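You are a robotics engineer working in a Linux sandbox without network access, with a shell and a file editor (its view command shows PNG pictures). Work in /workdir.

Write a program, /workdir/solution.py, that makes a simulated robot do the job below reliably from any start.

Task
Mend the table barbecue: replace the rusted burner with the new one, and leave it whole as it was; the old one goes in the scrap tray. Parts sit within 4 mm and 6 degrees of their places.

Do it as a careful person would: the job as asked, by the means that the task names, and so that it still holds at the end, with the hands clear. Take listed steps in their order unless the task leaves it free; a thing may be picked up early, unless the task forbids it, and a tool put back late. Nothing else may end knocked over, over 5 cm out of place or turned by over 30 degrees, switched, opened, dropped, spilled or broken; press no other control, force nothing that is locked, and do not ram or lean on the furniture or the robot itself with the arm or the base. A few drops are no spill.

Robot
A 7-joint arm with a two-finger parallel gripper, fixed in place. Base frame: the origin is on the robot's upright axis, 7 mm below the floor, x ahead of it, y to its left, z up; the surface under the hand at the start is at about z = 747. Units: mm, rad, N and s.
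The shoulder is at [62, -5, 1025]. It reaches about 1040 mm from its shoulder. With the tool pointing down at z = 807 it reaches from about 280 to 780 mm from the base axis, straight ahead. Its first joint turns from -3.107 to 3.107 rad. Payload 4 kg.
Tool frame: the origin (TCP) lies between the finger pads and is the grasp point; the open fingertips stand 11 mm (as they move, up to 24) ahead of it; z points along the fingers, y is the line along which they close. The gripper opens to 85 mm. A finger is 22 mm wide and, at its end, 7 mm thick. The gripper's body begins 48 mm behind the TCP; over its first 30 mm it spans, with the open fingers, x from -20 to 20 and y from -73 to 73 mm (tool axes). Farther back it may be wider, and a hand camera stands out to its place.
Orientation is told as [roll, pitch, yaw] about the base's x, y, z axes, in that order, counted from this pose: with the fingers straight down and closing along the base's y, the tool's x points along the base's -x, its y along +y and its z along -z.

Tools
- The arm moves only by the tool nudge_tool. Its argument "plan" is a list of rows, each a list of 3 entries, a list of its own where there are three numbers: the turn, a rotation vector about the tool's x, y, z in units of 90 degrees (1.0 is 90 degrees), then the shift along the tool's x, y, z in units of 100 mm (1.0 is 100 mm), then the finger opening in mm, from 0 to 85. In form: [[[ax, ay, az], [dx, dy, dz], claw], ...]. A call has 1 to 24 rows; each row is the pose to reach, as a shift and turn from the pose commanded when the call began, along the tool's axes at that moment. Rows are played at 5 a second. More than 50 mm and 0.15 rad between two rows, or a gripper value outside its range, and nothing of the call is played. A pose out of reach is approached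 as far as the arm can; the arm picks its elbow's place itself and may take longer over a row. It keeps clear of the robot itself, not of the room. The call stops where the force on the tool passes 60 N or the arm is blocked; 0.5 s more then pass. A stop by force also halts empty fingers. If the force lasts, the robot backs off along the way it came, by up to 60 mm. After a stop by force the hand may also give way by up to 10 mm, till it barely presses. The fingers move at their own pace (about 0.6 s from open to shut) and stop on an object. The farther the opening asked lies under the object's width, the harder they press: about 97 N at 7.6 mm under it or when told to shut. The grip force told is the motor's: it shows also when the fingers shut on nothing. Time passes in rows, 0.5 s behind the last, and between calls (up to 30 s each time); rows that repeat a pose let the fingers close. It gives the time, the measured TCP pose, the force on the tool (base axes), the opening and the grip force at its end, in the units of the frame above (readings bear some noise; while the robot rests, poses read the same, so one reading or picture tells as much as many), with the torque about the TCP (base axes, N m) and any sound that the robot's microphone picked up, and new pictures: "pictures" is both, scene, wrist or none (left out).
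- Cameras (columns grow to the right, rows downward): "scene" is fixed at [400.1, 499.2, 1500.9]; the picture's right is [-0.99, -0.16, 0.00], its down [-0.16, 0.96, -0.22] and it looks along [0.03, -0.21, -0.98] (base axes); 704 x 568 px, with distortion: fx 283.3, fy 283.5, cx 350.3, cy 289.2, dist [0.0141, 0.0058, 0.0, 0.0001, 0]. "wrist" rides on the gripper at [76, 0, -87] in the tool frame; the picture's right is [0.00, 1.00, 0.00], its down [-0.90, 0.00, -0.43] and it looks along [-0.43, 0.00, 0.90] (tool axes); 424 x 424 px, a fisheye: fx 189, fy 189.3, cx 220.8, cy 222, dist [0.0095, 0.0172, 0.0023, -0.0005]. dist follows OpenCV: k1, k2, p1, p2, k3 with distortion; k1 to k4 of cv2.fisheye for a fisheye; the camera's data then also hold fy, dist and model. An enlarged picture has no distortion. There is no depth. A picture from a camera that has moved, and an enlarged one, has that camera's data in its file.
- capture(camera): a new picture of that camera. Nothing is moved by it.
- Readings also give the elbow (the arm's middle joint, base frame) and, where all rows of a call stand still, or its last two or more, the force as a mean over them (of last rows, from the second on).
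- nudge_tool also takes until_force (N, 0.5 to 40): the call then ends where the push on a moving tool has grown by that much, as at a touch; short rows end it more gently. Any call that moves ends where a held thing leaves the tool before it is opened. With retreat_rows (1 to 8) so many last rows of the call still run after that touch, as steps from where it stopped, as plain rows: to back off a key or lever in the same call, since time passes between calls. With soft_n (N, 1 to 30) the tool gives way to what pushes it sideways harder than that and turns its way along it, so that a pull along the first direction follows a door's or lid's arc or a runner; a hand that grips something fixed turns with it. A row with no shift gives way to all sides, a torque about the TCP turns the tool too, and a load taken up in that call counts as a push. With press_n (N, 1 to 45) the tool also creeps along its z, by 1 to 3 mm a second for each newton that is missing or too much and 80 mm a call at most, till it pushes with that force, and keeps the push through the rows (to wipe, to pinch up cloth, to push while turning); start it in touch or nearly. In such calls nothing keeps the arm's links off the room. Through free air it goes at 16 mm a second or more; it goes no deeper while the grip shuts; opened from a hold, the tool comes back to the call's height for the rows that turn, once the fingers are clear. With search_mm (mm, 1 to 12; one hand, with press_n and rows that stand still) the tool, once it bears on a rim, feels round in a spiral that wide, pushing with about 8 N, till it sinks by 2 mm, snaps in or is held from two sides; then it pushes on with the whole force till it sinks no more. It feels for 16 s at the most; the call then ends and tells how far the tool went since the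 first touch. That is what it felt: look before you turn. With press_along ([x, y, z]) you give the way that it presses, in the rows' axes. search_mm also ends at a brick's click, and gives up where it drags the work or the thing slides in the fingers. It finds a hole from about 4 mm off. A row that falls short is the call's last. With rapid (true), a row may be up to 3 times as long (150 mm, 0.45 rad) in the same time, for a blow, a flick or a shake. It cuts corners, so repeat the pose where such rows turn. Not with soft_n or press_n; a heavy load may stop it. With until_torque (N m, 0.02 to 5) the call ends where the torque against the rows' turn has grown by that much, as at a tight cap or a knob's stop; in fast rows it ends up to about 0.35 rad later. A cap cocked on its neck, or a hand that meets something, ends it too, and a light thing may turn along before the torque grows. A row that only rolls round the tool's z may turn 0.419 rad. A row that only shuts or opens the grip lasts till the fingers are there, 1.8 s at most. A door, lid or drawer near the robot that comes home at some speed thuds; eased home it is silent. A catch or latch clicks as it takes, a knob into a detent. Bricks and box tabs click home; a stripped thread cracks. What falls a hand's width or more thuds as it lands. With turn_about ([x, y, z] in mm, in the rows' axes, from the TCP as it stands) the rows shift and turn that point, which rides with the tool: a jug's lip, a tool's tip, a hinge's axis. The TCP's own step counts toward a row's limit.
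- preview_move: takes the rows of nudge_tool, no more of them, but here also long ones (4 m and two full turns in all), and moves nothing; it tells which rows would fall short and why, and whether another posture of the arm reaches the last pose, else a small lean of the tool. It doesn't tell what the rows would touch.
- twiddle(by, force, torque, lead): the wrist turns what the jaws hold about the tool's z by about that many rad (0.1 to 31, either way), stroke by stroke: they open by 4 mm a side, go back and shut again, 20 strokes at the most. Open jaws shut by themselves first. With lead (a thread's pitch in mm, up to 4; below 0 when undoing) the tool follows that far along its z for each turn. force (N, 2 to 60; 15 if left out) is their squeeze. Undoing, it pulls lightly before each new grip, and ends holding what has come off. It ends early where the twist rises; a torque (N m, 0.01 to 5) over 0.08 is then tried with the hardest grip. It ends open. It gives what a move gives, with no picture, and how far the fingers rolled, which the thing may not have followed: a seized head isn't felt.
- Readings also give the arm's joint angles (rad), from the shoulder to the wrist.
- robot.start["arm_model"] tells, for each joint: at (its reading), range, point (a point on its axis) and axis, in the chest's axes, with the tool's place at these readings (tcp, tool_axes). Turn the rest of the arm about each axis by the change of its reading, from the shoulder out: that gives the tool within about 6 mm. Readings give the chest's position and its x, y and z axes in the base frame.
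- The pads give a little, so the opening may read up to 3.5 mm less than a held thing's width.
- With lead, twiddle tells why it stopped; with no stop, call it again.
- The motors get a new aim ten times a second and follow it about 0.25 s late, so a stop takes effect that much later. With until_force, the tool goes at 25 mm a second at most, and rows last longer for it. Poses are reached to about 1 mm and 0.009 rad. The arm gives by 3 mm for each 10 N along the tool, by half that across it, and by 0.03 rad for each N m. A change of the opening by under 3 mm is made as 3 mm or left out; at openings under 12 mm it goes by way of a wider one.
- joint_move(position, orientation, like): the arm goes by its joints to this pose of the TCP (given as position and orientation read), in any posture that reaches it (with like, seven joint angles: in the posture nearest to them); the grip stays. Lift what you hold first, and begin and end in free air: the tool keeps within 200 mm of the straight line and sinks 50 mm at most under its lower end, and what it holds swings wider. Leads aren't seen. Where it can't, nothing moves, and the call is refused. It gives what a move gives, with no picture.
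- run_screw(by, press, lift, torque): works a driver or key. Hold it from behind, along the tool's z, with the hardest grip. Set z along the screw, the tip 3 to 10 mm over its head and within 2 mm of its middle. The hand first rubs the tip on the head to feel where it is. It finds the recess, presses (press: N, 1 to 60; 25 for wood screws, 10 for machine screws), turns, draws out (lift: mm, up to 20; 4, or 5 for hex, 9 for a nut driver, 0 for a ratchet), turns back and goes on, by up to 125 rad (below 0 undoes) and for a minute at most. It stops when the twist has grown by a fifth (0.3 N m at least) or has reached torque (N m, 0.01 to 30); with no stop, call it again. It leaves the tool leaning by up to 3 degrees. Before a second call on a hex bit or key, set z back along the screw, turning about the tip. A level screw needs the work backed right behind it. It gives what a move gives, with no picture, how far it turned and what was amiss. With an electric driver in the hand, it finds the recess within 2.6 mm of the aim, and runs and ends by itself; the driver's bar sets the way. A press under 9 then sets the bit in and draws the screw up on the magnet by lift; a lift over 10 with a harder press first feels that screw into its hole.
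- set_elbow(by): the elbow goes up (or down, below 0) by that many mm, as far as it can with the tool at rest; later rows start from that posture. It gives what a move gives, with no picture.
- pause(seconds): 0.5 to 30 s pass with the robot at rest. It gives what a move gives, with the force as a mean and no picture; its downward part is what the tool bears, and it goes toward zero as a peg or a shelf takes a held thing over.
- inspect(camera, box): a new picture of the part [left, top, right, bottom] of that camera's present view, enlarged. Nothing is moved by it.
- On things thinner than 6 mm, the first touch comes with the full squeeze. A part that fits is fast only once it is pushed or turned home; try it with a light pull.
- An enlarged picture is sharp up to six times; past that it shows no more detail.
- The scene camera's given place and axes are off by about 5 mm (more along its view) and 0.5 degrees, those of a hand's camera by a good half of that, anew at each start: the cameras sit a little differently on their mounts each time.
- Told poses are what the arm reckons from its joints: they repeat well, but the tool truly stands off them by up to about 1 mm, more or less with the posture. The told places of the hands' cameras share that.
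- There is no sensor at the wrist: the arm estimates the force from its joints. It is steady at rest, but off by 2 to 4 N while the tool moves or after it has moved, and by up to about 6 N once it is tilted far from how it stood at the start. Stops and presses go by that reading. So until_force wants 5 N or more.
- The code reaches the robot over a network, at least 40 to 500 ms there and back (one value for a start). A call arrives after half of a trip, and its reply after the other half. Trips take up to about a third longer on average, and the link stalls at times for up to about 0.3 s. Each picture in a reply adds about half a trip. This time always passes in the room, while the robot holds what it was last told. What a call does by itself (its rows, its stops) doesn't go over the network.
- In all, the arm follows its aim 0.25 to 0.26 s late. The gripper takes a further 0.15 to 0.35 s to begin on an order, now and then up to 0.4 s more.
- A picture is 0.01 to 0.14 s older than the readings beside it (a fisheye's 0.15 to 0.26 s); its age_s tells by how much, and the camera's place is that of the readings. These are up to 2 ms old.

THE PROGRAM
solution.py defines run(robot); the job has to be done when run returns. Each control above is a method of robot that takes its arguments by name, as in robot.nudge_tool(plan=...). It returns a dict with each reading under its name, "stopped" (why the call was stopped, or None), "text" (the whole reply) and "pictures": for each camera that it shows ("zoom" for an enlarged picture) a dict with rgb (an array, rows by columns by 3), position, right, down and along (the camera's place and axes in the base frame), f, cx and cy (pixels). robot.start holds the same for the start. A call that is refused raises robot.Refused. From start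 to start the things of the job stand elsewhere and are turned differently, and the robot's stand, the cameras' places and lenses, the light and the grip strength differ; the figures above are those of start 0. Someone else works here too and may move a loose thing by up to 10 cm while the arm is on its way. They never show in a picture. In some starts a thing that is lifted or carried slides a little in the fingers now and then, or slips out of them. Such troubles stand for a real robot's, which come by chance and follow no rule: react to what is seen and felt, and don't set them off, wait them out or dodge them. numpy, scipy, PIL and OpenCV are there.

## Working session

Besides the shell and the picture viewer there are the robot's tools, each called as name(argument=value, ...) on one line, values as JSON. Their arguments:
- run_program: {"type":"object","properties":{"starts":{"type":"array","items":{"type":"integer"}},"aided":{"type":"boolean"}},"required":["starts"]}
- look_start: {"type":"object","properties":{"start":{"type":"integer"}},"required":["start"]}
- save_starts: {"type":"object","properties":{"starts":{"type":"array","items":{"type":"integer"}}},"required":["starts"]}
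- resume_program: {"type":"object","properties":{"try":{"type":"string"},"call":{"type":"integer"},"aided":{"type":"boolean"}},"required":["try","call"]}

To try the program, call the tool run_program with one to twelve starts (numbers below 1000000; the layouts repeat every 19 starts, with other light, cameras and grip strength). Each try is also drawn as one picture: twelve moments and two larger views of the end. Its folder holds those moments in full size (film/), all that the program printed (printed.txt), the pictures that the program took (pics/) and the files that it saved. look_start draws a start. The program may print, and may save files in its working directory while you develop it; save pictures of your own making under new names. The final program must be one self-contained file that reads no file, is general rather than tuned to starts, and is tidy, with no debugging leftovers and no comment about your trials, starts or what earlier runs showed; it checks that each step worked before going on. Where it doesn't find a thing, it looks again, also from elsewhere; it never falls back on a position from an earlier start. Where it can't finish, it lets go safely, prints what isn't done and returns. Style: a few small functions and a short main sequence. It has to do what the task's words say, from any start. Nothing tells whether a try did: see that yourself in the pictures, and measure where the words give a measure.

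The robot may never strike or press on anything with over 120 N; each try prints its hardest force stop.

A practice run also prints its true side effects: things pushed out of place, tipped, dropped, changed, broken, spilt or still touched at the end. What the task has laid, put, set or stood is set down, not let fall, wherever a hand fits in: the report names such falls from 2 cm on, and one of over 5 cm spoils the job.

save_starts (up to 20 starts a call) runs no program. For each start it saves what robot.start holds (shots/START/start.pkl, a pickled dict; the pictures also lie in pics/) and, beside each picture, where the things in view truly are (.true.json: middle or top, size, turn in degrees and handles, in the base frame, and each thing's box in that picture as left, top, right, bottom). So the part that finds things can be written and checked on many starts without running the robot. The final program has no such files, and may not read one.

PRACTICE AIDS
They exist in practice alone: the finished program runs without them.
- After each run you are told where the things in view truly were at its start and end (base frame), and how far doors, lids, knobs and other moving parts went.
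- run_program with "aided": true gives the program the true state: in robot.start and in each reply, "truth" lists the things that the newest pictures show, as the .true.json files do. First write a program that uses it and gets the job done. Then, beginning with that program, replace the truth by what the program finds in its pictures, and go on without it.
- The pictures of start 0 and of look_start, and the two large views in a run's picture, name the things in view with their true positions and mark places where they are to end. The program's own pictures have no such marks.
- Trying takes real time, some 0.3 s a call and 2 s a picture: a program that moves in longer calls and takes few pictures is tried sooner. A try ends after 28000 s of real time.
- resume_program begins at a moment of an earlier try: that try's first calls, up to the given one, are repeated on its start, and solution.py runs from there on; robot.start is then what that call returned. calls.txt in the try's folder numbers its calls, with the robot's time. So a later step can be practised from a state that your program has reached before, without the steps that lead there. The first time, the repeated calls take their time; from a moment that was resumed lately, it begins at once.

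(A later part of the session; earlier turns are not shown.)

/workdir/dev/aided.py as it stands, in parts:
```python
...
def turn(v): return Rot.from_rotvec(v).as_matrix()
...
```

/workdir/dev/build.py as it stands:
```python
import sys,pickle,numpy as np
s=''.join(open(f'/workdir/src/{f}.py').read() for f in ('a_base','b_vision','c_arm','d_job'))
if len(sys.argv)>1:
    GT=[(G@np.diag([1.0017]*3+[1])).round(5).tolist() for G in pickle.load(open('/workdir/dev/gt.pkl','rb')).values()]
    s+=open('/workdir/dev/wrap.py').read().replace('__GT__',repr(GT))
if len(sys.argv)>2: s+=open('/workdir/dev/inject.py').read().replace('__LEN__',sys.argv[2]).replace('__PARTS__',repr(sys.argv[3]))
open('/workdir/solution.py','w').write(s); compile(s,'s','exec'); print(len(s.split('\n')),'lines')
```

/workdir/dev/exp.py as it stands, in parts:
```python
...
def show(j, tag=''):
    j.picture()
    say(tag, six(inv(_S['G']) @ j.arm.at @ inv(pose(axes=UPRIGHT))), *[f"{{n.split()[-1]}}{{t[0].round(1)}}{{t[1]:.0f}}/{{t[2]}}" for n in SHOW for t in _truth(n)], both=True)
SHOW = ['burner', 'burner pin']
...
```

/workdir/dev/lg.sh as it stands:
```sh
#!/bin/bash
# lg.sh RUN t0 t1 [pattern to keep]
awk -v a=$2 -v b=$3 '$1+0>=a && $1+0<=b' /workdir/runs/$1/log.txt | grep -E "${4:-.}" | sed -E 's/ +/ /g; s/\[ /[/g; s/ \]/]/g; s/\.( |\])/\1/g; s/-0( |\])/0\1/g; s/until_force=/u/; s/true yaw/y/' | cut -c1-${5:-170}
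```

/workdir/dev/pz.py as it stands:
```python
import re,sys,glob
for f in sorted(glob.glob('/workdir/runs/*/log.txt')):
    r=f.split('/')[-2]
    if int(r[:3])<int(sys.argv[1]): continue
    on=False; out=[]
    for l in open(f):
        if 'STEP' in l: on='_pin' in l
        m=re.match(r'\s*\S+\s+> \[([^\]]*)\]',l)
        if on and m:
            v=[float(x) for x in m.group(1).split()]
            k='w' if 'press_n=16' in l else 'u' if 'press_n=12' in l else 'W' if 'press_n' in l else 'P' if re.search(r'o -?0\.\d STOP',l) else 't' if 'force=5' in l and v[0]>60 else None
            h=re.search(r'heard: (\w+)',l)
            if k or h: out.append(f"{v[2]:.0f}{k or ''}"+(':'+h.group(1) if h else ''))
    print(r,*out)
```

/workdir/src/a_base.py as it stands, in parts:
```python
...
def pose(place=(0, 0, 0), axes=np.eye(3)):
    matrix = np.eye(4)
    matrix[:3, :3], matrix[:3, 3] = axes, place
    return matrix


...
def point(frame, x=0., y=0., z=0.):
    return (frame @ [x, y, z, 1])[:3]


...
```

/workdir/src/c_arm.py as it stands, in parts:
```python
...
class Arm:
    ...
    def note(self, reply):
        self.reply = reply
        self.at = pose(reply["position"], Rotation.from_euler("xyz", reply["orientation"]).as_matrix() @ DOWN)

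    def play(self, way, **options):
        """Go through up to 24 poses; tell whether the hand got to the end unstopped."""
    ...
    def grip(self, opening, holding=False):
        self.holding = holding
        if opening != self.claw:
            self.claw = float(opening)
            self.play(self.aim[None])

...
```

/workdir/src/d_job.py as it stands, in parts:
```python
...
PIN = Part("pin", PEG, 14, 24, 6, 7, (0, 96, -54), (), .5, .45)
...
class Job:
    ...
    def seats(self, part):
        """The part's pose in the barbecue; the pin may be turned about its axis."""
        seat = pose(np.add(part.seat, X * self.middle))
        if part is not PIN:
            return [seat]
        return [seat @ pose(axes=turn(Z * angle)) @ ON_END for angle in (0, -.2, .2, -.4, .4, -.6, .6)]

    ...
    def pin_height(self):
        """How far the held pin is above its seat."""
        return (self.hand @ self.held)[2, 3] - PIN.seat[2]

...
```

```bash
cd /workdir && dev/lg.sh 040_start87 94 262 ">|MISH|swing|RIM" 210 | cut -c1-200
```

```text
 94.8 > [-92.9 -4 27.8 -0.6 0.1 32] F [0 -1 -1] M [0.1 -0.1 0] o 53.5 
 96.2 > [-92.2 -4.6 27.9 -0.6 0.1 32] F [-1 -2 0] M [0.1 -0.4 0.1] o 64.0 
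 97.5 > [-92.7 -3.9 46.7 -0.5 0.2 32] F [-2 -1 -1] M [0.1 -0.5 0] o 64.0 
 103.2 > [-93.5 -3 51.1 -0.1 0.1 32] F [-1 -2 7] M [0 -0.4 -0.1] o 0.0 SHORT [1.073, 0.796, -0.204, 1.108, 0.152, 1.255, -0.021]
 104.6 > [-72.8 5.7 55.9 -0.6 0 28.9] F [1 1 0] M [-0.1 -0.1 0] o 0.0 STOP stopped in row 5: the held thing left the tool; the commanded pose is now the measured one 
 104.6 MISHAP draw_pin : the arm did not get there
 108.8 > [90.3 92 62 0 0.1 0.1] F [1 -1 -1] M [0.1 0 -0.1] o 0.0 
 111.8 > [89.3 91.8 0 0 0 0.3] F [-1 0 2] M [-0.1 -0.3 0] o 0.0 u8 
 115.3 > [89.4 92.9 -15.6 0.1 0 -0.2] F [-1 -1 1] M [0 -0.3 0.2] o 0.0 STOP u12 
 116.8 > [90.4 92.1 -15.8 0.1 0 -0.2] F [-1 0 1] M [-0.1 -0.2 0.1] o 22.8 
 118.4 > [90.1 92.1 130.5 0.2 0 -0.2] F [-1 -1 1] M [0.1 -0.3 0] o 22.8 
 123.8 > [90 63.4 130.3 45 0 -0.1] F [-2 0 0] M [-0.2 -0.4 -0.1] o 22.8 
 123.8 swing [0.24, 0.61, -1.07, 1.92, 1.64, 0.73, -1.6] like [0.2, 0.6, -1.13, 1.94, 1.63, 0.76, -1.6]
 125.7 > [89.5 63.6 62 45 0.1 -0.1] F [-2 -1 1] M [-0.2 -0.4 -0.3] o 22.8 
 129.7 > [90.1 63.2 -26.2 45 0.1 -0.1] F [-1 -1 0] M [-0.1 -0.4 -0.1] o 22.8 u10 
 131.5 > [90 76.1 -38.1 45 0.1 -0.1] F [-4 -1 1] M [-0.1 -0.7 -0.4] o 22.8 u6 
 132.8 > [90.1 76.1 -38.3 45 0.1 -0.1] F [-4 -1 1] M [-0.1 -0.7 -0.4] o 13.2 
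 135.6 > [88 76 -13.6 45.3 1.6 3.6] F [-3 -1 1] M [-0.1 -0.3 -0.2] o 4.0 STOP press_n=12 stopped in row 11: the held thing left the tool; the commanded pose is now the measured one 
 135.6 MISHAP draw_pin : the part slipped out
 138.7 > [91.6 76.2 -16 45.1 1.4 3.3] F [-3 0 0] M [-0.2 -0.5 -0.2] o 22.8 SHORT [0.309, 0.93, -0.937, 2.023, 2.21, 0.819, -1.981]
 140.0 > [91.6 76.1 -15.8 45.1 1.4 3.4] F [-3 -1 2] M [-0.4 -0.5 -0.2] o 0.0 
 140.8 > [90.9 76.3 20.4 45.1 1.4 3.4] F [-2 0 -1] M [-0.2 -0.5 -0.3] o 0.0 STOP stopped in row 2: the held thing left the tool; the commanded pose is now the measured one 
 147.7 > [90 92.2 130.2 -0.1 0 -0.2] F [1 0 0] M [-0.1 0.2 -0.1] o 0.0 
 147.7 swing [0.84, 0.83, -0.03, 0.78, 0.02, 1.53, -0.18] like [0.85, 0.83, 0.0, 0.79, -0.0, 1.53, -0.17]
 149.6 > [90 92.2 62.7 0 0.1 0.3] F [-1 -1 0] M [0.1 -0.3 0] o 0.0 
 152.1 > [89.1 91.6 23.1 0 0 0.3] F [1 -1 2] M [0.2 -0.1 0.3] o 0.0 STOP u8 
 154.0 > [89 91.9 23.1 0.4 0 0.4] F [1 -2 2] M [0.1 -0.1 0.2] o 0.0 STOP u12 
 156.8 > [88.9 92 23 0.5 -0.2 -0.1] F [0 -1 3] M [-0.1 -0.4 0] o 0.0 STOP u26 
 160.7 > [89.5 91.2 23.1 -0.2 0 -0.2] F [0 -4 4] M [0 -0.1 0] o 0.0 STOP u40 
 164.0 > [89.6 91.3 22.9 0 0 -0.2] F [-1 -1 -1] M [0 -0.3 -0.1] o 26.8 
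 166.2 > [90 91.6 129.2 0 0.1 -0.1] F [0 -1 0] M [0 -0.2 0] o 23.2 
 171.7 > [89.8 63.5 130.3 45 0.2 -0.1] F [-2 -1 0] M [-0.1 -0.4 -0.2] o 23.2 
 171.7 swing [0.24, 0.61, -1.07, 1.92, 1.63, 0.73, -1.6] like [0.2, 0.6, -1.13, 1.94, 1.63, 0.76, -1.6]
 173.7 > [90.2 63.1 61.5 45.1 -0.1 0] F [-3 0 1] M [-0.4 -0.6 -0.3] o 23.2 
 176.2 > [89.9 63 30.2 45.1 0 0.1] F [-3 -3 3] M [-0.2 -0.5 -0.3] o 23.2 STOP u10 
 176.2 MISHAP draw_pin : something is in the way to the pin
 179.6 > [90.3 63.5 130.4 45 -0.1 0] F [-2 -1 0] M [-0.3 -0.3 -0.2] o 23.2 
 185.1 > [0.2 -20.4 150.2 0 -0.4 -0.1] F [-2 -1 0] M [0.2 -0.3 0] o 23.2 
 185.1 swing [1.03, 0.59, -0.01, 1.17, 0.01, 1.39, -0.37] like [1.04, 0.59, -0.0, 1.17, -0.0, 1.38, -0.36]
 186.9 > [-0.2 -19.3 150.1 0 0.3 0.3] F [-2 -1 1] M [0.1 -0.4 -0.1] o 23.2 
 188.6 > [-0.1 -19.2 150 0 0.3 0.3] F [-2 -1 1] M [0.1 -0.4 -0.1] o 84.8 
 188.6 RIM [14] 8000 0.40 [91.2 14.9 0 0 0 -13.3] 0.5s
 191.0 > [-80 -58.9 150 0 0.3 13.3] F [-2 -2 1] M [0.2 -0.4 -0.1] o 0.0 
 193.6 > [90.3 91.8 61.2 -0.3 0.4 -0.1] F [-3 -2 0] M [0.2 -0.4 0] o 0.0 
 196.6 > [89.9 91.1 -0.5 -0.2 0.2 -0.1] F [0 -2 0] M [0.1 -0.1 0] o 0.0 u8 
 200.1 > [89.7 91.9 -15.6 0.2 0.2 -0.1] F [-1 -2 0] M [0.2 -0.2 0] o 0.0 STOP u12 
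 201.4 > [90.2 91.4 -16.7 0.2 0.2 -0.1] F [-2 -1 0] M [0.2 -0.4 0] o 22.8 
 203.1 > [89.2 90.6 130 0.3 -0.1 -0.1] F [1 -1 -1] M [0.1 0 0.1] o 22.8 
 208.7 > [89.5 62.9 130.4 45.1 0 0.1] F [-1 -2 -1] M [0.1 -0.4 -0.2] o 22.8 
 208.7 swing [0.1, 0.61, -1.09, 1.94, 1.64, 0.81, -1.68] like [0.06, 0.59, -1.14, 1.96, 1.63, 0.83, -1.68]
 211.3 > [90.6 64 62.5 45.1 0 0.1] F [-3 -1 0] M [-0.1 -0.6 -0.4] o 22.8 
 215.3 > [90.5 64.1 -25.7 45.1 0.1 0.1] F [-2 -1 0] M [0 -0.4 -0.2] o 22.8 u10 
 217.2 > [90.1 76 -38.5 45 0.1 0.1] F [-2 -1 2] M [-0.1 -0.4 -0.2] o 22.8 u6 
 219.2 > [90.1 76 -38.3 45.1 0 0.1] F [-2 -1 2] M [-0.1 -0.4 -0.2] o 13.2 
 221.9 > [89.7 77.7 -15.2 45.1 1.8 5.1] F [-2 -1 2] M [-0.2 -0.5 -0.1] o 4.0 STOP press_n=12 stopped in row 11: the held thing left the tool; the commanded pose is now the measured one 
 221.9 MISHAP draw_pin : the part slipped out
 224.8 > [91.4 77.2 -16.9 44.9 1.7 5] F [-2 0 1] M [-0.3 -0.5 -0.2] o 22.8 
 226.1 > [91.3 77 -16.5 45 1.7 4.9] F [-3 -1 2] M [-0.3 -0.6 -0.2] o 0.0 
 227.2 > [91.5 77.6 19.7 45 1.7 4.8] F [-1 0 1] M [-0.4 -0.3 -0.2] o 0.0 STOP stopped in row 2: the held thing left the tool; the commanded pose is now the measured one 
 234.0 > [89.7 92.6 130 0 -0.2 -0.1] F [0 -1 0] M [0 -0.1 0.1] o 0.0 
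 234.0 swing [0.69, 0.79, -0.0, 0.85, 0.0, 1.5, -0.23] like [0.69, 0.79, 0.0, 0.86, -0.0, 1.49, -0.23]
 235.8 > [89.5 91.5 62 0 0.2 -0.1] F [-1 -2 1] M [0.3 -0.2 -0.1] o 0.0 
 238.4 > [89.8 90.9 29.2 -0.1 0.1 -0.1] F [0 -2 2] M [0.2 -0.1 0.1] o 0.0 STOP u8 
 240.3 > [90.1 91.8 29.5 -0.1 0.1 -0.1] F [1 -1 2] M [0.1 0 0.1] o 0.0 STOP u12 
 243.1 > [90.1 91.8 29.5 0.2 0.1 -0.1] F [-1 -3 4] M [0.1 -0.2 0] o 0.0 STOP u26 
 247.0 > [89.7 92.8 29.5 0.4 -0.1 0.4] F [0 -2 4] M [-0.1 -0.2 0] o 0.0 STOP u40 
 248.4 > [88.7 91.1 29.4 0 0.2 0.4] F [-1 -2 5] M [-0.1 -0.1 0.1] o 22.8 
 250.1 > [89.5 91.4 128.2 0 0.2 0.4] F [-1 -2 0] M [0.2 -0.2 0] o 22.8 
 255.7 > [89.6 63.5 130.2 45 -0.1 0.1] F [-2 0 0] M [-0.3 -0.4 -0.4] o 22.8 
 255.7 swing [0.1, 0.61, -1.09, 1.94, 1.64, 0.81, -1.68] like [0.06, 0.59, -1.14, 1.96, 1.63, 0.83, -1.68]
 257.5 > [89.3 63 61.9 45.1 0 0.1] F [-1 -1 0] M [-0.1 -0.3 -0.3] o 22.8 
 260.0 > [89.6 63.3 30.3 45.1 0.2 -0.1] F [-2 -1 2] M [-0.5 -0.4 -0.2] o 22.8 STOP u10 
 260.0 MISHAP draw_pin : something is in the way to the pin
```

```bash
cd /workdir && dev/lg.sh 040_start87 262 400 "press_n|MISH|STEP|RIM|heard|o 13|u12" 210 | cut -c1-170; grep -n " 13[0-9]\." runs/040_start87/calls.txt; python3 dev/pz.py 40 | cut -c1-300
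```

```text
 295.9 MISHAP draw_pin : something is in the way to the pin
 297.6 STEP draw_pin 7
 332.4 MISHAP draw_pin : something is in the way to the pin
 344.7 RIM [15] 8000 0.40 [84.3 15 0 0 0 -12.6] 0.5s
 344.7 STEP draw_pin 8
 374.4 > [90.1 76.1 -37.9 44.9 -0.1 0] F [-1 -1 1] M [0 -0.4 -0.1] o 13.2 
 379.4 > [89.7 76.3 46.6 45 -0.2 -0.1] F [-2 -1 1] M [-0.1 -0.4 -0.1] o 13.2 press_n=12 heard: pop 
 384.1 > [-309.9 -126.3 -65.2 45.2 0.4 0.2] F [-1 -1 0] M [-0.2 -0.4 -0.1] o 13.2 
 385.1 > [-308.7 -126.8 -64.7 45.1 0.3 0.2] F [-1 -2 0] M [-0.1 -0.3 0] o 13.2 
 390.6 > [-309.4 -122.7 -80.2 16.4 -57.4 139.2] F [-1 -1 0] M [-0.1 -0.5 0] o 13.2 u12 
 392.3 > [-309.7 -121.4 -83.5 -0.1 68.5 -166.2] F [-2 0 0] M [-0.2 -0.5 -0.1] o 13.2 u12 
 393.2 > [-310.1 -121.6 -91.8 0.3 69.2 -166] F [-1 0 1] M [-0.2 -0.3 -0.1] o 13.2 u8 
 395.4 > [-309.9 -121.2 -101.8 0.3 69.2 -166] F [-1 -2 1] M [-0.1 -0.5 -0.2] o 13.2 STOP u5 
 396.3 > [-310 -121.1 -101.8 0.3 69.2 -166] F [-2 -2 1] M [0 -0.5 -0.2] o 13.2 
 398.9 STEP scrap 1
69:69 131.5 s nudge_tool
70:70 132.8 s nudge_tool
71:71 135.6 s nudge_tool
72:72 137.3 s pause
73:73 138.7 s nudge_tool
040_start100 56P -17P 29u:pop -20t -28t -40w:snap -41w -42w -42w -17P
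040_start87 56P -16P -14u 20P 23P 23P 23P 23P -16P -15u 20P 29P 30P 30P 30P 29P 29P 29P 29P 29P 29P 29P 29P -16P 47u:pop
040_start89 -15P 27u:pop -18t -23t -32w -33w -10P -10P -10P 48u -21t -25t -35w -35w -10P -10P -9P 49u -19t -24t -33w -34w -38w:snap -38w -15P
040_start95 57P -15P 14u:pop -20t -24t -38w:snap -38w -15P
040_start96 -17P 26u:pop -16t -29t -42w:snap -42w -17P
040_start97 -15P 48u:pop -21t -33t -40w:snap -40w -41w -41w -15P
040_start98 55P -17P 23u:pop -20t -29t -38w -42w -43w -43w -13P -17P:snap
040_start99 54P -16P 46u:pop -20t -22t -22t -22t -31t -38w:snap -39w -16P
```

```bash
cd /workdir && cat > /tmp/body.py <<'EOF'
j.held = inv(j.hand) @ j.seats(PIN)[0]
SHOW[:] = ['burner pin', 'rusted burner', 'table barbecue']
show(j,'start')
for k in range(8):
    pivot = point(j.arm.at @ pose(point(j.held) * j.size))
    twists = [pose(pivot, turn(Z * angle)) @ pose(-pivot) for angle in [.13, 0, -.13, 0]]
    j.arm.play(twists @ j.arm.aim, press_n=12, press_along=(j.arm.aim[2, :3]).tolist())
    show(j, f"{j.arm.reply['contact_force']} {j.arm.reply['grip_force']} {j.arm.reply['opening']} {j.arm.reply['text'].split('heard')[1:]}")
    if j.pin_height() > 30: break
EOF
python3 dev/exp.py 040_start87 13 PIN /tmp/body.py
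```

```text
1140 lines
```

resume_program(try="040_start87", call=70, aided=true)

```text
start 87: the program crashed; ended at 137 s after 4 calls; force stops 0; side effects: tg pin is still touched; picture: runs/041_start87/film.png
truly, at the start (base frame, mm): burner middle [575.0, 317.0, 751.0], turned -64.0 degrees; flame tent middle [293.0, 546.0, 831.0], turned -51.0 degrees; flame tent middle [401.0, 414.0, 831.0], turned -51.0 degrees; wire grate middle [293.0, 546.0, 850.0], turned -51.0 degrees; wire grate middle [401.0, 414.0, 850.0], turned -51.0 degrees; scrap top [626.0, 188.0, 746.0], turned -55.0 degrees; second barbecue dial middle [285.0, 319.0, 801.0], turned to 0.0 degrees (shut 0.0, open 90.0); table barbecue middle [343.0, 476.0, 804.0], turned -51.0 degrees; first barbecue dial middle [177.0, 450.0, 801.0], turned to 0.0 degrees (shut 0.0, open 90.0)
truly, at the end (base frame, mm): burner middle [287.0, 541.0, 800.0], turned -51.0 degrees; burner middle [575.0, 317.0, 751.0], turned -64.0 degrees; flame tent middle [293.0, 546.0, 831.0], turned -51.0 degrees; flame tent middle [289.0, 545.0, 879.0], turned -19.0 degrees; wire grate middle [293.0, 546.0, 850.0], turned -51.0 degrees; wire grate middle [294.0, 546.0, 862.0], turned -51.0 degrees; burner pin middle [473.0, 473.0, 809.0], turned -44.0 degrees; rusted burner middle [395.0, 409.0, 800.0], turned -51.0 degrees; scrap top [626.0, 188.0, 746.0], turned -55.0 degrees; table barbecue middle [343.0, 476.0, 804.0], turned -51.0 degrees; first barbecue dial middle [177.0, 450.0, 801.0], turned to 0.0 degrees (shut 0.0, open 90.0); scrap tray middle [626.0, 188.0, 761.0], turned -55.0 degrees; leaflet middle [825.0, 411.0, 873.0], turned -52.0 degrees
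truly, parts that move: second barbecue dial turns from 0 (shut) to 90 (open) degrees: 0 at the start, 0 to 0 on the way, 0 at the end; first barbecue dial turns from 0 (shut) to 90 (open) degrees: 0 at the start, 0 to 0 on the way, 0 at the end
133 start [ 89.6  77.  -38.1  45.    0.2   0. ] pin[ 89.5  97.9 -62.9]1/0 burner[ 89.7  -8.3 -68.2]-0/0 barbecue[  0.5  -6.  -64. ]-0/0
134 [-3.1, 1.3, -8.8] 16.7 13.2 [] [ 89.6  76.9 -29.   44.8  -0.2   0.1] pin[ 89.5  97.9 -60.8]10/1 burner[ 89.7  -8.3 -68.2]-0/0 barbecue[  0.5  -6.  -64. ]-0/0
Traceback (most recent call last):
  File "solution.py", line 1134, in run
    _run(robot)
    ~~~~^^^^^^^
  File "solution.py", line 1156, in _run
    j.arm.play(twists @ j.arm.aim, press_n=12, press_along=(j.arm.aim[2, :3]).tolist())
    ~~~~~~~~~~^^^^^^^^^^^^^^^^^^^^^^^^^^^^^^^^^^^^^^^^^^^^^^^^^^^^^^^^^^^^^^^^^^^^^^^^^
  File "solution.py", line 1099, in g
    try: r = f(self, *a, **k)
             ~^^^^^^^^^^^^^^^
  File "solution.py", line 458, in play
    raise Mishap("the part slipped out")
<run_path>.Mishap: the part slipped out
```

```bash
cd /workdir && cat > /tmp/body.py <<'EOF'
j.held = inv(j.hand) @ j.seats(PIN)[0]
SHOW[:] = ['burner pin']
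def st(t): show(j, f"{t} {j.arm.claw:.1f} {j.arm.reply['contact_force']} g{j.arm.reply['grip_force']} o{j.arm.reply['opening']} {j.arm.reply['text'].split('heard')[1:]}")
st('start')
j.arm.note(robot.pause(seconds=1)); st('pause')
j.arm.grip(0, True); st('shut')
j.arm.note(robot.pause(seconds=1)); st('pause')
try:
  for k in range(8):
    pivot = point(j.arm.at @ pose(point(j.held) * j.size))
    twists = [pose(pivot, turn(Z * angle)) @ pose(-pivot) for angle in [.13, 0, -.13, 0]]
    j.arm.play(twists @ j.arm.aim, press_n=12, press_along=(j.arm.aim[2, :3]).tolist())
    st('w')
    if j.pin_height() > 30: break
except Mishap as m: print(m)
EOF
python3 dev/exp.py 040_start87 13 PIN /tmp/body.py
```

```text
1140 lines
```

resume_program(try="040_start87", call=70, aided=true)

```text
start 87: the program ran to its end; ended at 145 s after 12 calls; force stops 0; side effects: none; picture: runs/042_start87/film.png
truly, at the start (base frame, mm): burner middle [575.0, 317.0, 751.0], turned -64.0 degrees; flame tent middle [293.0, 546.0, 831.0], turned -51.0 degrees; flame tent middle [401.0, 414.0, 831.0], turned -51.0 degrees; wire grate middle [293.0, 546.0, 850.0], turned -51.0 degrees; wire grate middle [401.0, 414.0, 850.0], turned -51.0 degrees; scrap top [626.0, 188.0, 746.0], turned -55.0 degrees; second barbecue dial middle [285.0, 319.0, 801.0], turned to 0.0 degrees (shut 0.0, open 90.0); table barbecue middle [343.0, 476.0, 804.0], turned -51.0 degrees; first barbecue dial middle [177.0, 450.0, 801.0], turned to 0.0 degrees (shut 0.0, open 90.0)
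truly, at the end (base frame, mm): burner middle [575.0, 317.0, 751.0], turned -64.0 degrees; flame tent middle [293.0, 546.0, 831.0], turned -51.0 degrees; flame tent middle [289.0, 545.0, 879.0], turned -19.0 degrees; wire grate middle [293.0, 546.0, 850.0], turned -51.0 degrees; wire grate middle [294.0, 546.0, 862.0], turned -51.0 degrees; burner pin middle [473.0, 473.0, 808.0], turned -40.0 degrees; rusted burner middle [395.0, 409.0, 800.0], turned -51.0 degrees; scrap top [626.0, 188.0, 746.0], turned -55.0 degrees; second barbecue dial middle [285.0, 319.0, 801.0], turned to 0.0 degrees (shut 0.0, open 90.0); table barbecue middle [343.0, 476.0, 804.0], turned -51.0 degrees; first barbecue dial middle [177.0, 450.0, 801.0], turned to 0.0 degrees (shut 0.0, open 90.0); scrap tray middle [626.0, 188.0, 761.0], turned -55.0 degrees; leaflet middle [825.0, 411.0, 873.0], turned -52.0 degrees
truly, parts that move: second barbecue dial turns from 0 (shut) to 90 (open) degrees: 0 at the start, 0 to 0 on the way, 0 at the end; first barbecue dial turns from 0 (shut) to 90 (open) degrees: 0 at the start, 0 to 0 on the way, 0 at the end
133 start 4.2 [-3.7, 2.4, 0.6] g16.4 o13.2 [] [ 89.6  77.  -38.1  45.    0.2   0. ] pin[ 89.5  97.9 -62.9]1/0
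135 pause 4.2 [-3.9, 2.3, 0.7] g16.6 o13.2 [] [ 89.6  77.  -38.1  45.    0.2   0. ] pin[ 89.5  97.9 -62.9]1/0
136 shut 0.0 [-3.8, 2.3, 0.7] g16.0 o13.2 [] [ 89.6  77.  -38.1  45.    0.2   0. ] pin[ 89.5  97.9 -62.9]1/0
138 pause 0.0 [-3.9, 2.3, 0.7] g16.6 o13.2 [] [ 89.6  77.  -38.1  45.    0.2   0. ] pin[ 89.5  97.9 -62.9]1/0
140 w 0.0 [-1.7, 1.8, -6.9] g17.6 o13.2 [] [ 89.6  76.7 -29.1  44.7  -0.1   0.1] pin[ 90.3  97.2 -60.8]10/0
the part slipped out
145 END grate[-89   1  -3]-0/0 tent[-92  -4  15]32/0 burner[ 284   77 -120]-13/0 pin[ 90  98 -60]11/1 burner[ 90  -8 -68]-0/0 tray[ 423   33 -109]-4/0
```

```bash
cd /workdir && wc -l src/* && cat src/c_arm.py
```

```text
   66 src/a_base.py
  288 src/b_vision.py
  145 src/c_arm.py
  556 src/d_job.py
 1055 total


# ---------------------------------------------------------------- the arm

DOWN = np.diag([-1., 1, -1])
SHOULDER = np.array([60., 0, 1025])
UPPER_ARM, FOREARM, WRIST = 421, 314, 310
LIMITS = np.array([2.95, 2.1, 2.95, 2.5, 2.95, 1.95, 2.98])


class Mishap(Exception):
    """A step went wrong; it may be tried again."""


def facing(heading, lean=(0, 0, 0)):
    """The axes of a hand that points down with its camera toward that heading, and is then leant."""
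    return turn(lean) @ turn(Z * (heading + np.pi)) @ DOWN


def coordinates(hand):
    """A hand's pose as place (3), lean (3) and heading."""
    across = np.cross(hand[:3, 2], Z)
    lean = across / (norm(across) + 1e-9) * np.arctan2(norm(across), -hand[2, 2])
    x, y, _ = turn(-lean) @ hand[:3, 0]
    return np.r_[hand[:3, 3], lean, np.arctan2(y, x)]


def unwound(row, joints):
    """The heading of these coordinates, in the full turn that the wrist is in at those joint angles."""
    near = np.arctan2(row[1], row[0] - SHOULDER[0]) + joints[4] + joints[6]
    return near + wrap(row[6] - near)


def posture(hand):
    """Joint angles that reach this pose with the elbow high, or None."""
    wrist = point(hand, z=-WRIST) - SHOULDER
    reach = norm(wrist)
    if not 255 < reach < 703:
        return None
    line = wrist / reach
    rise = np.arccos((UPPER_ARM ** 2 + reach ** 2 - FOREARM ** 2) / (2 * UPPER_ARM * reach))
    highest = turn(np.cross(line, Z) / norm(line[:2]) * rise) @ line
    for swing in sorted(np.linspace(-1.2, 1.2, 13), key=lambda swing: abs(swing - .6 * (hand[2, 2] > -.8))):
        elbow = turn(line * swing) @ highest
        side = np.sign(elbow[:2] @ wrist[:2])
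        first = np.arctan2(elbow[1] * side, elbow[0] * side), np.arccos(elbow[2]) * side
        x, y, z = Rotation.from_euler("ZY", first).inv().apply(wrist - UPPER_ARM * elbow)
        second = np.arctan2(y, x), np.arccos(z / FOREARM)
        forearm = Rotation.from_euler("ZY", first) * Rotation.from_euler("ZY", second)
        a, b, c = (forearm.inv() * Rotation.from_matrix(hand[:3, :3])).as_euler("ZYZ")
        joints = np.array([*first, -second[0], second[1], -a, b, wrap(np.pi - c)])
        if all(abs(joints) < LIMITS):
            return joints
    return None


def within_reach(hand):
    """This pose, drawn toward the middle of the arm's reach as far as need be."""
    out = (point(hand, z=-WRIST) - SHOULDER) * [1, 1, 0]
    nearer = (pose(out * (420 / norm(out) - 1) * share) @ hand for share in np.linspace(0, 1, 40))
    return next((near for near in nearer if posture(near) is not None), hand)


def tips(opening):
    """How far the fingertips stand ahead of the TCP."""
    return np.sqrt(57.15 ** 2 - (opening / 2 - 6) ** 2) - 33


def hull(opening):
    """Points on the outside of the hand and its camera."""
    depths, marks = np.arange(0, 300, 6), [0, 6, 54, 85, 100, 125]
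    thick = np.interp(depths, marks, [11, 11, 20, 22, 38, 50])
    wide = np.interp(depths, marks, [opening / 2 + 7, opening / 2 + 12, 49, 67.5, 67.5, 50])
    return np.vstack([np.c_[a * thick, b * wide, tips(opening) - depths] for a, b in product((-1, 0, 1), (-1, 1))]
                     + list(product((65, 100), (-30, 30), (-88, -122))))


class Arm:
    """Moves to poses in the base frame. `at` is where the hand is, `aim` where it was sent."""

    def __init__(self, robot):
        self.robot, self.claw, self.holding = robot, 85., False
        self.note(robot.start)
        self.aim = self.at

    def note(self, reply):
        self.reply = reply
        self.at = pose(reply["position"], Rotation.from_euler("xyz", reply["orientation"]).as_matrix() @ DOWN)

    def play(self, way, **options):
        """Go through up to 24 poses; tell whether the hand got to the end unstopped."""
        plan = [[(Rotation.from_matrix(row[:3, :3]).as_rotvec() * 2 / np.pi).tolist(), (point(row) / 100).tolist(),
                 self.claw] for row in inv(self.aim) @ way]
        self.note(self.robot.nudge_tool(plan=plan, pictures="none", **options))
        stopped = self.reply["stopped"]
        sent, got = coordinates(way[-1]), coordinates(self.at)
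        lag = np.r_[(got - sent)[:6], wrap(got[6] - sent[6])]
        if stopped or "press_n" in options:
            sent += lag
        elif norm(self.reply["contact_force"]) < 8:
            sent += lag * (1 if norm(lag[:3]) > 1.5 or norm(lag[3:]) > .02 else .4)
        self.aim = pose(sent[:3], facing(sent[6], sent[3:6]))
        if stopped and "left the tool" in stopped and self.holding:
            raise Mishap("the part slipped out")
        return not stopped and norm(lag[:3]) < 15

    def way(self, goals, step):
        """Poses on straight lines through the goals. A big turn takes the way round that the wrist has room for."""
        start, rows = coordinates(self.aim), []
        start[6] = unwound(start, self.reply["joint angles"])
        for goal in goals:
            end = coordinates(goal)
            joints = posture(goal) if abs(wrap(end[6] - start[6])) > .6 else None
            end[6] = start[6] + wrap(end[6] - start[6]) if joints is None else unwound(end, joints)
            count = max(norm((end - start)[:3]) / step, norm((end - start)[3:]) / .11)
            rows.extend(np.linspace(start, end, int(count) + 2))
            start = end
        return np.array([pose(row[:3], facing(row[6], row[3:6])) for row in rows[1:]])

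    def move(self, *goals, step=40, **options):
        way = self.way(goals, step)
        return all(self.play(way[i:i + 24], **options) for i in range(0, len(way), 24))

    def swing(self, goal):
        """Go to the goal by the joints, which also brings the elbow up."""
        joints = posture(goal)
        if joints is None:
            raise Mishap("a place is out of reach")
        angles = Rotation.from_matrix(goal[:3, :3] @ DOWN).as_euler("xyz").tolist()
        try:
            self.note(self.robot.joint_move(position=point(goal).tolist(), orientation=angles, like=joints.tolist()))
            self.aim = self.at
        except self.robot.Refused:
            self.move(goal)

    def grip(self, opening, holding=False):
        self.holding = holding
        if opening != self.claw:
            self.claw = float(opening)
            self.play(self.aim[None])

    def wiggle(self, pivot, force):
        """Twist to and fro about an upright line while pushing down, or with a force under 0 pulling up."""
        twists = [pose(pivot, turn(Z * angle)) @ pose(-pivot) for angle in [.13, 0, -.13, 0] * 5 + [0, 0]]
        self.play(twists @ self.aim, press_n=abs(force), press_along=(-np.sign(force) * self.aim[2, :3]).tolist())
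```

```bash
cd /workdir && cat src/d_job.py | head -330
```

```text
# ---------------------------------------------------------------- the parts

TABLE, FLOOR, BAY = -128.6, -95, 89.9
CLEAR = 62
UPRIGHT = facing(np.pi / 2)
ON_END = pose(axes=turn(X * np.pi / 2))
PIN_PLACE = pose((-310, -105, TABLE + 7))
PIN_TURN = pose(Z * 40) @ PIN_PLACE @ ON_END
TUBE_ROUTE = ((0, 8.65, 33), (0, 19.65, 18), (0, 19.65, 0))

# width, opening: across the grip, and of the fingers on their way there. depth: of the fingertips under the origin.
# rest: height of the origin when the part lies. seat, route: its place from the bay's middle, and the way in to that.
# sure, fair: scores of a fit that needs no further search, and of one that counts as a sighting.
Part = namedtuple("Part", "name shape width opening depth rest seat route sure fair")
GRATE = Part("grate", GRID, 28.9, 40, 8, 10.5, (0, 0, -11.4), ((0, 0, 20),), .45, .3)
TENT = Part("flame tent", ROOF, 56.4, 68, -1, 0, (0, .9, -46.3), ((0, 0, 42), (0, 0, 14)), .35, .2)
OLD = Part("rusted burner", RUST, 19, 32, 8, 9.5, (0, -8.65, -68.6), TUBE_ROUTE, .5, .3)
NEW = Part("new burner", STEEL, 19, 25, 8, 9.5, (0, -8.65, -68.6), TUBE_ROUTE, .36, .24)
PIN = Part("pin", PEG, 14, 24, 6, 7, (0, 96, -54), (), .5, .45)

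PATCH = RANDOM.uniform(-1, 1, (4000, 3))
SURVEY = [pose((20, -74, 121), facing(np.pi / 2, (.4, 0, 0))), pose((93, -19, 120), facing(2.87, (.1, .4, 0))),
          pose((-53, -19, 120), facing(.27, (.1, -.4, 0))), pose((280, 0, 110), UPRIGHT), pose((BAY, 0, 55), UPRIGHT)]
SEARCHES = [((12, 12, 8, .08, .05, .15), 3000), ((110, 110, 4, .03, .03, .7), 20000),
            ((110, 110, 4, .03, .03, np.pi), 30000), ((70, 70, 50, .4, .3, .7), 20000)]
ELSEWHERE = [(0, 0), (0, 30), (140, 0), (-140, 0), (0, -120), (0, 140), (0, 0)]
NUDGES = [(0, 0), (0, 0), (0, 1.5), (0, -1.5), (1.5, 0), (-1.5, 0), (0, 3), (0, -3)]
PROBINGS = sorted(((x * 1.6, y * 1.8 + x * .9 - .6) for x, y in product(range(-3, 4), range(-6, 7))),
                  key=lambda at: np.hypot(at[0] * 1.8, at[1] + .7))[:44]


def misfit(part, a, b):
    """How far any point of the part lies apart between two poses."""
    places = part.shape.probes[:, :3]
    return norm(points(a, places) - points(b, places), axis=1).max()


def over_bay(at, middle):
    return bool(abs(at[0, 3] - middle) < BAY and abs(at[1, 3]) < 132 and at[2, 3] < 0)


# ---------------------------------------------------------------- the job

class Job:
    """Looks and moves in the barbecue's frame. A step returns True once it is done."""

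    def __init__(self, robot):
        self.robot, self.arm = robot, Arm(robot)
        self.box, self.white, self.mount = np.eye(4), None, np.eye(4)
        self.middle, self.tray = BAY, pose((390, 0, TABLE))
        self.where, self.part, self.held = {}, None, None

    @property
    def size(self):
        return norm(self.box[:3, 0])

    @property
    def hand(self):
        return rigid(inv(self.box) @ self.arm.at)

    def ground(self, x, y):
        """The height of what stands fast at these places."""
        (a, b, _, c), (d, e, _, f) = inv(self.tray)[:2]
        inset = np.minimum(56 - abs(a * x + b * y + c), 146 - abs(d * x + e * y + f))
        return np.select([(abs(x - self.middle) < 87.2) & (abs(y) < 131.7), (abs(x) < 182.3) & (abs(y) < 137),
                          abs(inset - 2) < 5], [FLOOR, -8.5, TABLE + 35], TABLE)

    def sunk(self, part, poses):
        """For each pose, the share of the part that would be in the ground."""
        x, y, z = np.moveaxis(poses[:, :3, :3] @ part.shape.probes[::3, :3].T + poses[:, :3, 3:], 1, 0)
        return (z < self.ground(x, y) + 3.5).mean(1)

    def levelled(self, part, at):
        """This pose, laid flat on the ground under it."""
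        x, y, _ = point(at)
        return pose((x, y, self.ground(x, y) + part.rest), turn(Z * np.arctan2(at[1, 0], at[0, 0])))

    def seats(self, part):
        """The part's pose in the barbecue; the pin may be turned about its axis."""
        seat = pose(np.add(part.seat, X * self.middle))
        if part is not PIN:
            return [seat]
        return [seat @ pose(axes=turn(Z * angle)) @ ON_END for angle in (0, -.2, .2, -.4, .4, -.6, .6)]

    def spares(self, part):
        """Places where the part can wait, and be gripped as its seat asks."""
        if part is GRATE:
            return [pose((-self.middle * .98, 0, 1.6))]
        if part is TENT:
            return [pose((-self.middle * 1.05, 0, 4.1), turn(Z * .55))]
        if part is PIN:
            return [PIN_PLACE @ HALF_TURN @ pose(Z * tilt * 9, turn(X * -tilt) @ turn(Y * roll))
                    for tilt, roll in product((0, .3, .6, .9), (0, .4, -.4))]
        heading = turn(Z * np.pi * (self.where[part][1, 1] < 0))
        places = [pose((182.3 + gap / self.size, y, TABLE + 9.5), heading) for gap in (80, 76, 72) for y in (0, 50, -50)]
        return [at for at in places if self.has_room(part, at @ self.grips(part)[0]) and not self.sunk(part, at[None])]

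    # moving

    def move(self, *goals, **options):
        return self.arm.move(*(rigid(self.box @ goal) for goal in goals), **options)

    def feel(self, goal, step=3, force=6):
        """Move until something is touched; tell whether the way was free."""
        return self.move(goal, step=step, until_force=force)

    def skim(self, goal):
        """Go to the goal at its own height, if the hand has room all the way; tell whether it got there."""
        self.move(raised(self.hand, goal[2, 3]), step=10)
        way = inv(self.box) @ self.arm.way([rigid(self.box @ goal)], 20)
        return all(self.has_room(self.part, rigid(hand)) for hand in way) and self.feel(goal, 10, 12)

    def travel(self, goal, height=CLEAR, then=()):
        """Go up, and across to above the goal, or as near to that as the arm reaches."""
        def above(at, level):
            return within_reach(rigid(self.box @ raised(at, level)))

        up = rigid(self.box @ raised(self.hand, 20))
        if self.part is None and np.trace((inv(self.hand) @ goal)[:3, :3]) < 2.6:
            self.arm.move(up, above(self.hand, 130))
            self.arm.swing(above(goal, 130))
            up = self.arm.at
        if not self.arm.move(up, above(self.hand, height), above(goal, height), *(rigid(self.box @ at) for at in then)):
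            raise Mishap("the arm did not get there")

    def has_room(self, part, hand):
        """Whether the arm reaches this grip, and the hand gets to within a few mm of it without touching."""
        x, y, z = points(hand, hull(part.opening * self.size) / self.size - 6 * Z).T
        return all(z > self.ground(x, y)) and posture(rigid(self.box @ hand)) is not None

    # looking

    def picture(self):
        picture = self.robot.capture(camera="wrist")["pictures"]["wrist"]
        return View(picture, self.white, self.mount, self.arm.reply["opening"], self.arm.at)

    def look(self):
        """A view in the barbecue's frame, which the rim in that view sets right."""
        view = self.picture()
        self.box, _ = fit_rim([view], self.box, [2, 2, 0, .01, 0])
        view.frame = inv(self.box) @ view.frame
        return view

    def look_from(self, x, y, z=CLEAR):
        self.travel(pose((x, np.clip(y, -170, 110), z), UPRIGHT))
        if self.part is None:
            self.arm.grip(85)
        return self.look()

    def search(self, part, views, guess):
        """The likeliest pose of a part that lies about, and its score."""
        best, top = guess, -1
        for spread, tries in SEARCHES:
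            at, score = locate(part.shape, views, guess, np.multiply(spread, [1, 1, 1, 1, part.width > 20, 1]), tries,
                               penalty=lambda poses: self.sunk(part, poses))
            if score > top + .04:
                best, top = at, score
            if top > part.sure:
                break
        flat = self.levelled(part, best)
        if misfit(part, best, flat) < 14 or part is PIN:
            at, score = locate(part.shape, views, flat, (4, 4, 0, 0, 0, .05))
            best = at if score > top * .85 else best
        return (best @ HALF_TURN if part.width > 20 and best[1, 1] < 0 else best), top

    def find(self, part):
        """The part's pose, seen from close by. The search starts where it was last, or was likeliest."""
        likeliest, top = self.where[part], part.fair * .7
        for shift in ELSEWHERE:
            guess = pose((*shift, 0)) @ self.where[part]
            if any(shift) or part is PIN:
                guess = self.levelled(part, guess)
            for _ in range(3):
                x, y = guess[:2, 3] + RANDOM.uniform(-8, 8, 2)
                height = np.clip(guess[2, 3] + 140, CLEAR, 95)
                views = [self.look_from(x + aside, y - 65, height) for aside in (70 * np.sign(x), 0)]
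                guess, score = self.search(part, views, guess)
                if score > top:
                    likeliest, top = guess, score
                expected = misfit(part, guess, self.where[part]) < 15
                if score < part.fair * (.7 if expected else 1):
                    break
                self.where[part] = guess
                if norm(guess[:2, 3] - (x, y)) < 60:
                    return guess
        self.where[part] = likeliest
        raise Mishap(f"the {part.name} is not to be seen")

    def find_tray(self):
        for shift in ELSEWHERE:
            x, y = self.tray[:2, 3] + shift
            tray, score = locate(BOWL, [self.look_from(x, y - 70, 110)], pose(point(self.tray)),
                                 [130, 130, 0, 0, 0, 1, .15, .15], 12000, 3)
            if score > .45:
                self.tray = tray
                if norm(tray[:2, 3] - (x, y)) < 40:
                    return rigid(tray)
        raise Mishap("the scrap tray is not to be seen")

    def check_hold(self):
        """See how the part sits in the fingers now, and give its pose. The fingers hide most of the pin."""
        part = self.part
        if part is not PIN:
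            view, guess = self.look(), self.hand @ self.held
            spread = (0, 15, 3, .04) if part is OLD else (1, 15, 8, .2, .03, .01)
            at, score = locate(part.shape, [view], guess, spread,
                               penalty=lambda poses: .06 * ramp(abs((inv(guess) @ poses)[:, 1, 3]), 4, 20))
            if score < part.fair * .5:
                raise Mishap(f"the {part.name} is not in the hand as it should be")
            self.held = inv(self.hand) @ at
        return self.hand @ self.held

    # handling

    def grips(self, part):
        """Poses of the hand on the part. The first is the one for its seat, the others are makeshifts."""
        spots = [(-4, -np.pi / 4), (0, 0), (-2, -.4), (2, .4), (4, .7)] if part is PIN else [
            (0, 0), (40, 0), (-40, 0), (-80, 0)]
        reach = tips(part.width * self.size) / self.size
        return [pose(Y * along, turn(X * pitch) @ turn(Y * roll) @ UPRIGHT)
                @ pose(Z * (part.depth / np.cos(pitch) - 11 * abs(np.tan(pitch)) - reach))
                for roll in sorted(np.linspace(-.54, .54, 19), key=abs) for along, pitch in spots]

    def choose(self, part, starts, goals, grips):
        """The first start, goal and grip for which the hand has room at both ends, or None."""
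        return next(((start, goal, grip) for grip, start, goal in product(grips, starts, goals)
                     if self.has_room(part, start @ grip) and self.has_room(part, goal @ grip)), None)

    def reach_for(self, part, goal):
        """Bring the open fingers round the part."""
        near = goal @ pose(Z * -18)
        self.arm.grip(part.opening * self.size)
        self.travel(near)
        if not (self.feel(near, 10, 10) and self.feel(goal)):
            if distance(self.hand, goal) > 9:
                raise Mishap(f"something is in the way to the {part.name}")
            self.arm.grip(part.width * self.size + 2)  # leaning fingers get deeper when they are less open
            self.feel(goal, 1.5)

    def take(self, part, at, grip):
        self.reach_for(part, at @ grip)
        short = point(inv(self.hand) @ at @ grip) * [1, 0, 1]
        self.arm.grip(part.width * self.size - 9, holding=True)
        self.part, self.held = part, pose(short) @ inv(grip)
        if abs(self.arm.reply["opening"] - part.width * self.size) > 3.5:
            raise Mishap(f"the fingers missed the {part.name}")
        if misfit(part, self.check_hold(), at) > 14:
            raise Mishap(f"the {part.name} has moved")

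    def drag(self, part, at):
        """With open fingers, draw a part that is too near a wall for a grip away from that wall."""
        plan = self.choose(part, [at], [at], [grip @ pose(Z * -6) for grip in self.grips(part)])
        if plan:
            self.reach_for(part, at @ plan[2])
            away = at[:3, 0] * -np.sign(plan[2][0, 2])
            self.feel(pose(away * 22 + Z) @ self.hand, 3, 8)
            self.move(self.hand @ pose(Z * -18), step=6)

    def lift_out(self):
        """Lead the held part out of the bay, backward along its way in."""
        at = self.hand @ self.held
        seat = pose(np.add(self.part.seat, X * self.middle))
        for offset in self.part.route[::-1]:
            stage = pose(offset) @ seat @ (HALF_TURN if at[1, 1] < 0 else np.eye(4))
            free = stage[2, 3] < at[2, 3] - 4 or self.feel(stage @ inv(self.held), 5, 14)
            if not free or norm(self.arm.reply["contact_force"]) > 11:
                raise Mishap(f"the {self.part.name} catches on something")

    def carry(self, goal):
        """Bring the held part over the goal. For a short way over the bare table it is hardly lifted."""
        at, hand = self.hand @ self.held, goal @ inv(self.held)
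        short = max(at[2, 3], goal[2, 3]) < TABLE + 60 and misfit(self.part, at, goal) < 150
        if short and self.skim(raised(hand, TABLE + 45)):
            return
        if self.part is TENT and distance(at, goal) > 120:
            askew = pose(X * self.middle, self.spares(TENT)[0][:3, :3])  # so it bridges the gap beside the burner
            self.travel(askew @ inv(self.held), 45)
        if self.part is PIN:
            self.travel(hand, 85, [hand if goal is PIN_TURN else pose(Z * 45) @ hand])
        else:
            self.travel(hand, 45)
        self.check_hold()

    def lay(self, goal):
        """Carry the held part to the goal and set it down; where it meets something early, try farther along."""
        self.carry(goal)
        for along in 0, 0, 6, -6:
            hand = goal @ pose(Y * along) @ inv(self.held)
            if along:
                self.move(raised(hand, self.hand[2, 3] + 6))
            if self.feel(pose(Z * 10) @ hand, 10, 8):
                self.feel(pose(Z * -15) @ hand, 2, 5)
                break
        return distance(self.release(), goal) < 20

    def release(self):
        """Ease off, open, and draw the fingers away; give the pose that the part is left in."""
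        part, hand = self.part, self.hand
        self.where[part], self.part = hand @ self.held, None
        self.arm.move(pose(Z * np.clip(self.arm.reply["contact_force"][2] * .3, 0, 6)) @ self.arm.aim)
        self.arm.grip(part.opening * self.size)
        self.move(hand @ pose(Z * -18), step=6)
        return self.where[part]

    def recover(self):
        """After a mishap, set down what the hand holds, or note where it fell."""
        part = self.part
        self.arm.note(self.robot.pause(seconds=1))
        try:
            if part and self.arm.reply["opening"] > self.arm.claw + 2.5:
                self.feel(pose(Z * -220) @ self.hand, 4)
                self.release()
        except Mishap:
            pass
        if self.part:
            self.where[part], self.part = self.levelled(part, self.hand @ self.held), None
            if over_bay(self.where[part], self.middle) and part is not PIN:
                self.where[part][2, 3] = part.seat[2]
            self.arm.grip(part.opening * self.size)

    def pick(self, part, at, goals, exact=False):
        """Take the part up for one of the goals, and give that. Where a seat's grip has no room, only shift the part."""
        grips = self.grips(part)
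        plan = self.choose(part, [at], goals, grips[:1] if exact else grips)
        shift = None if plan else self.choose(part, [at], self.spares(part), grips)
        plan = plan or shift or part is not PIN and self.choose(part, [at], goals, grips)
        if not plan:
            self.drag(part, at)
```

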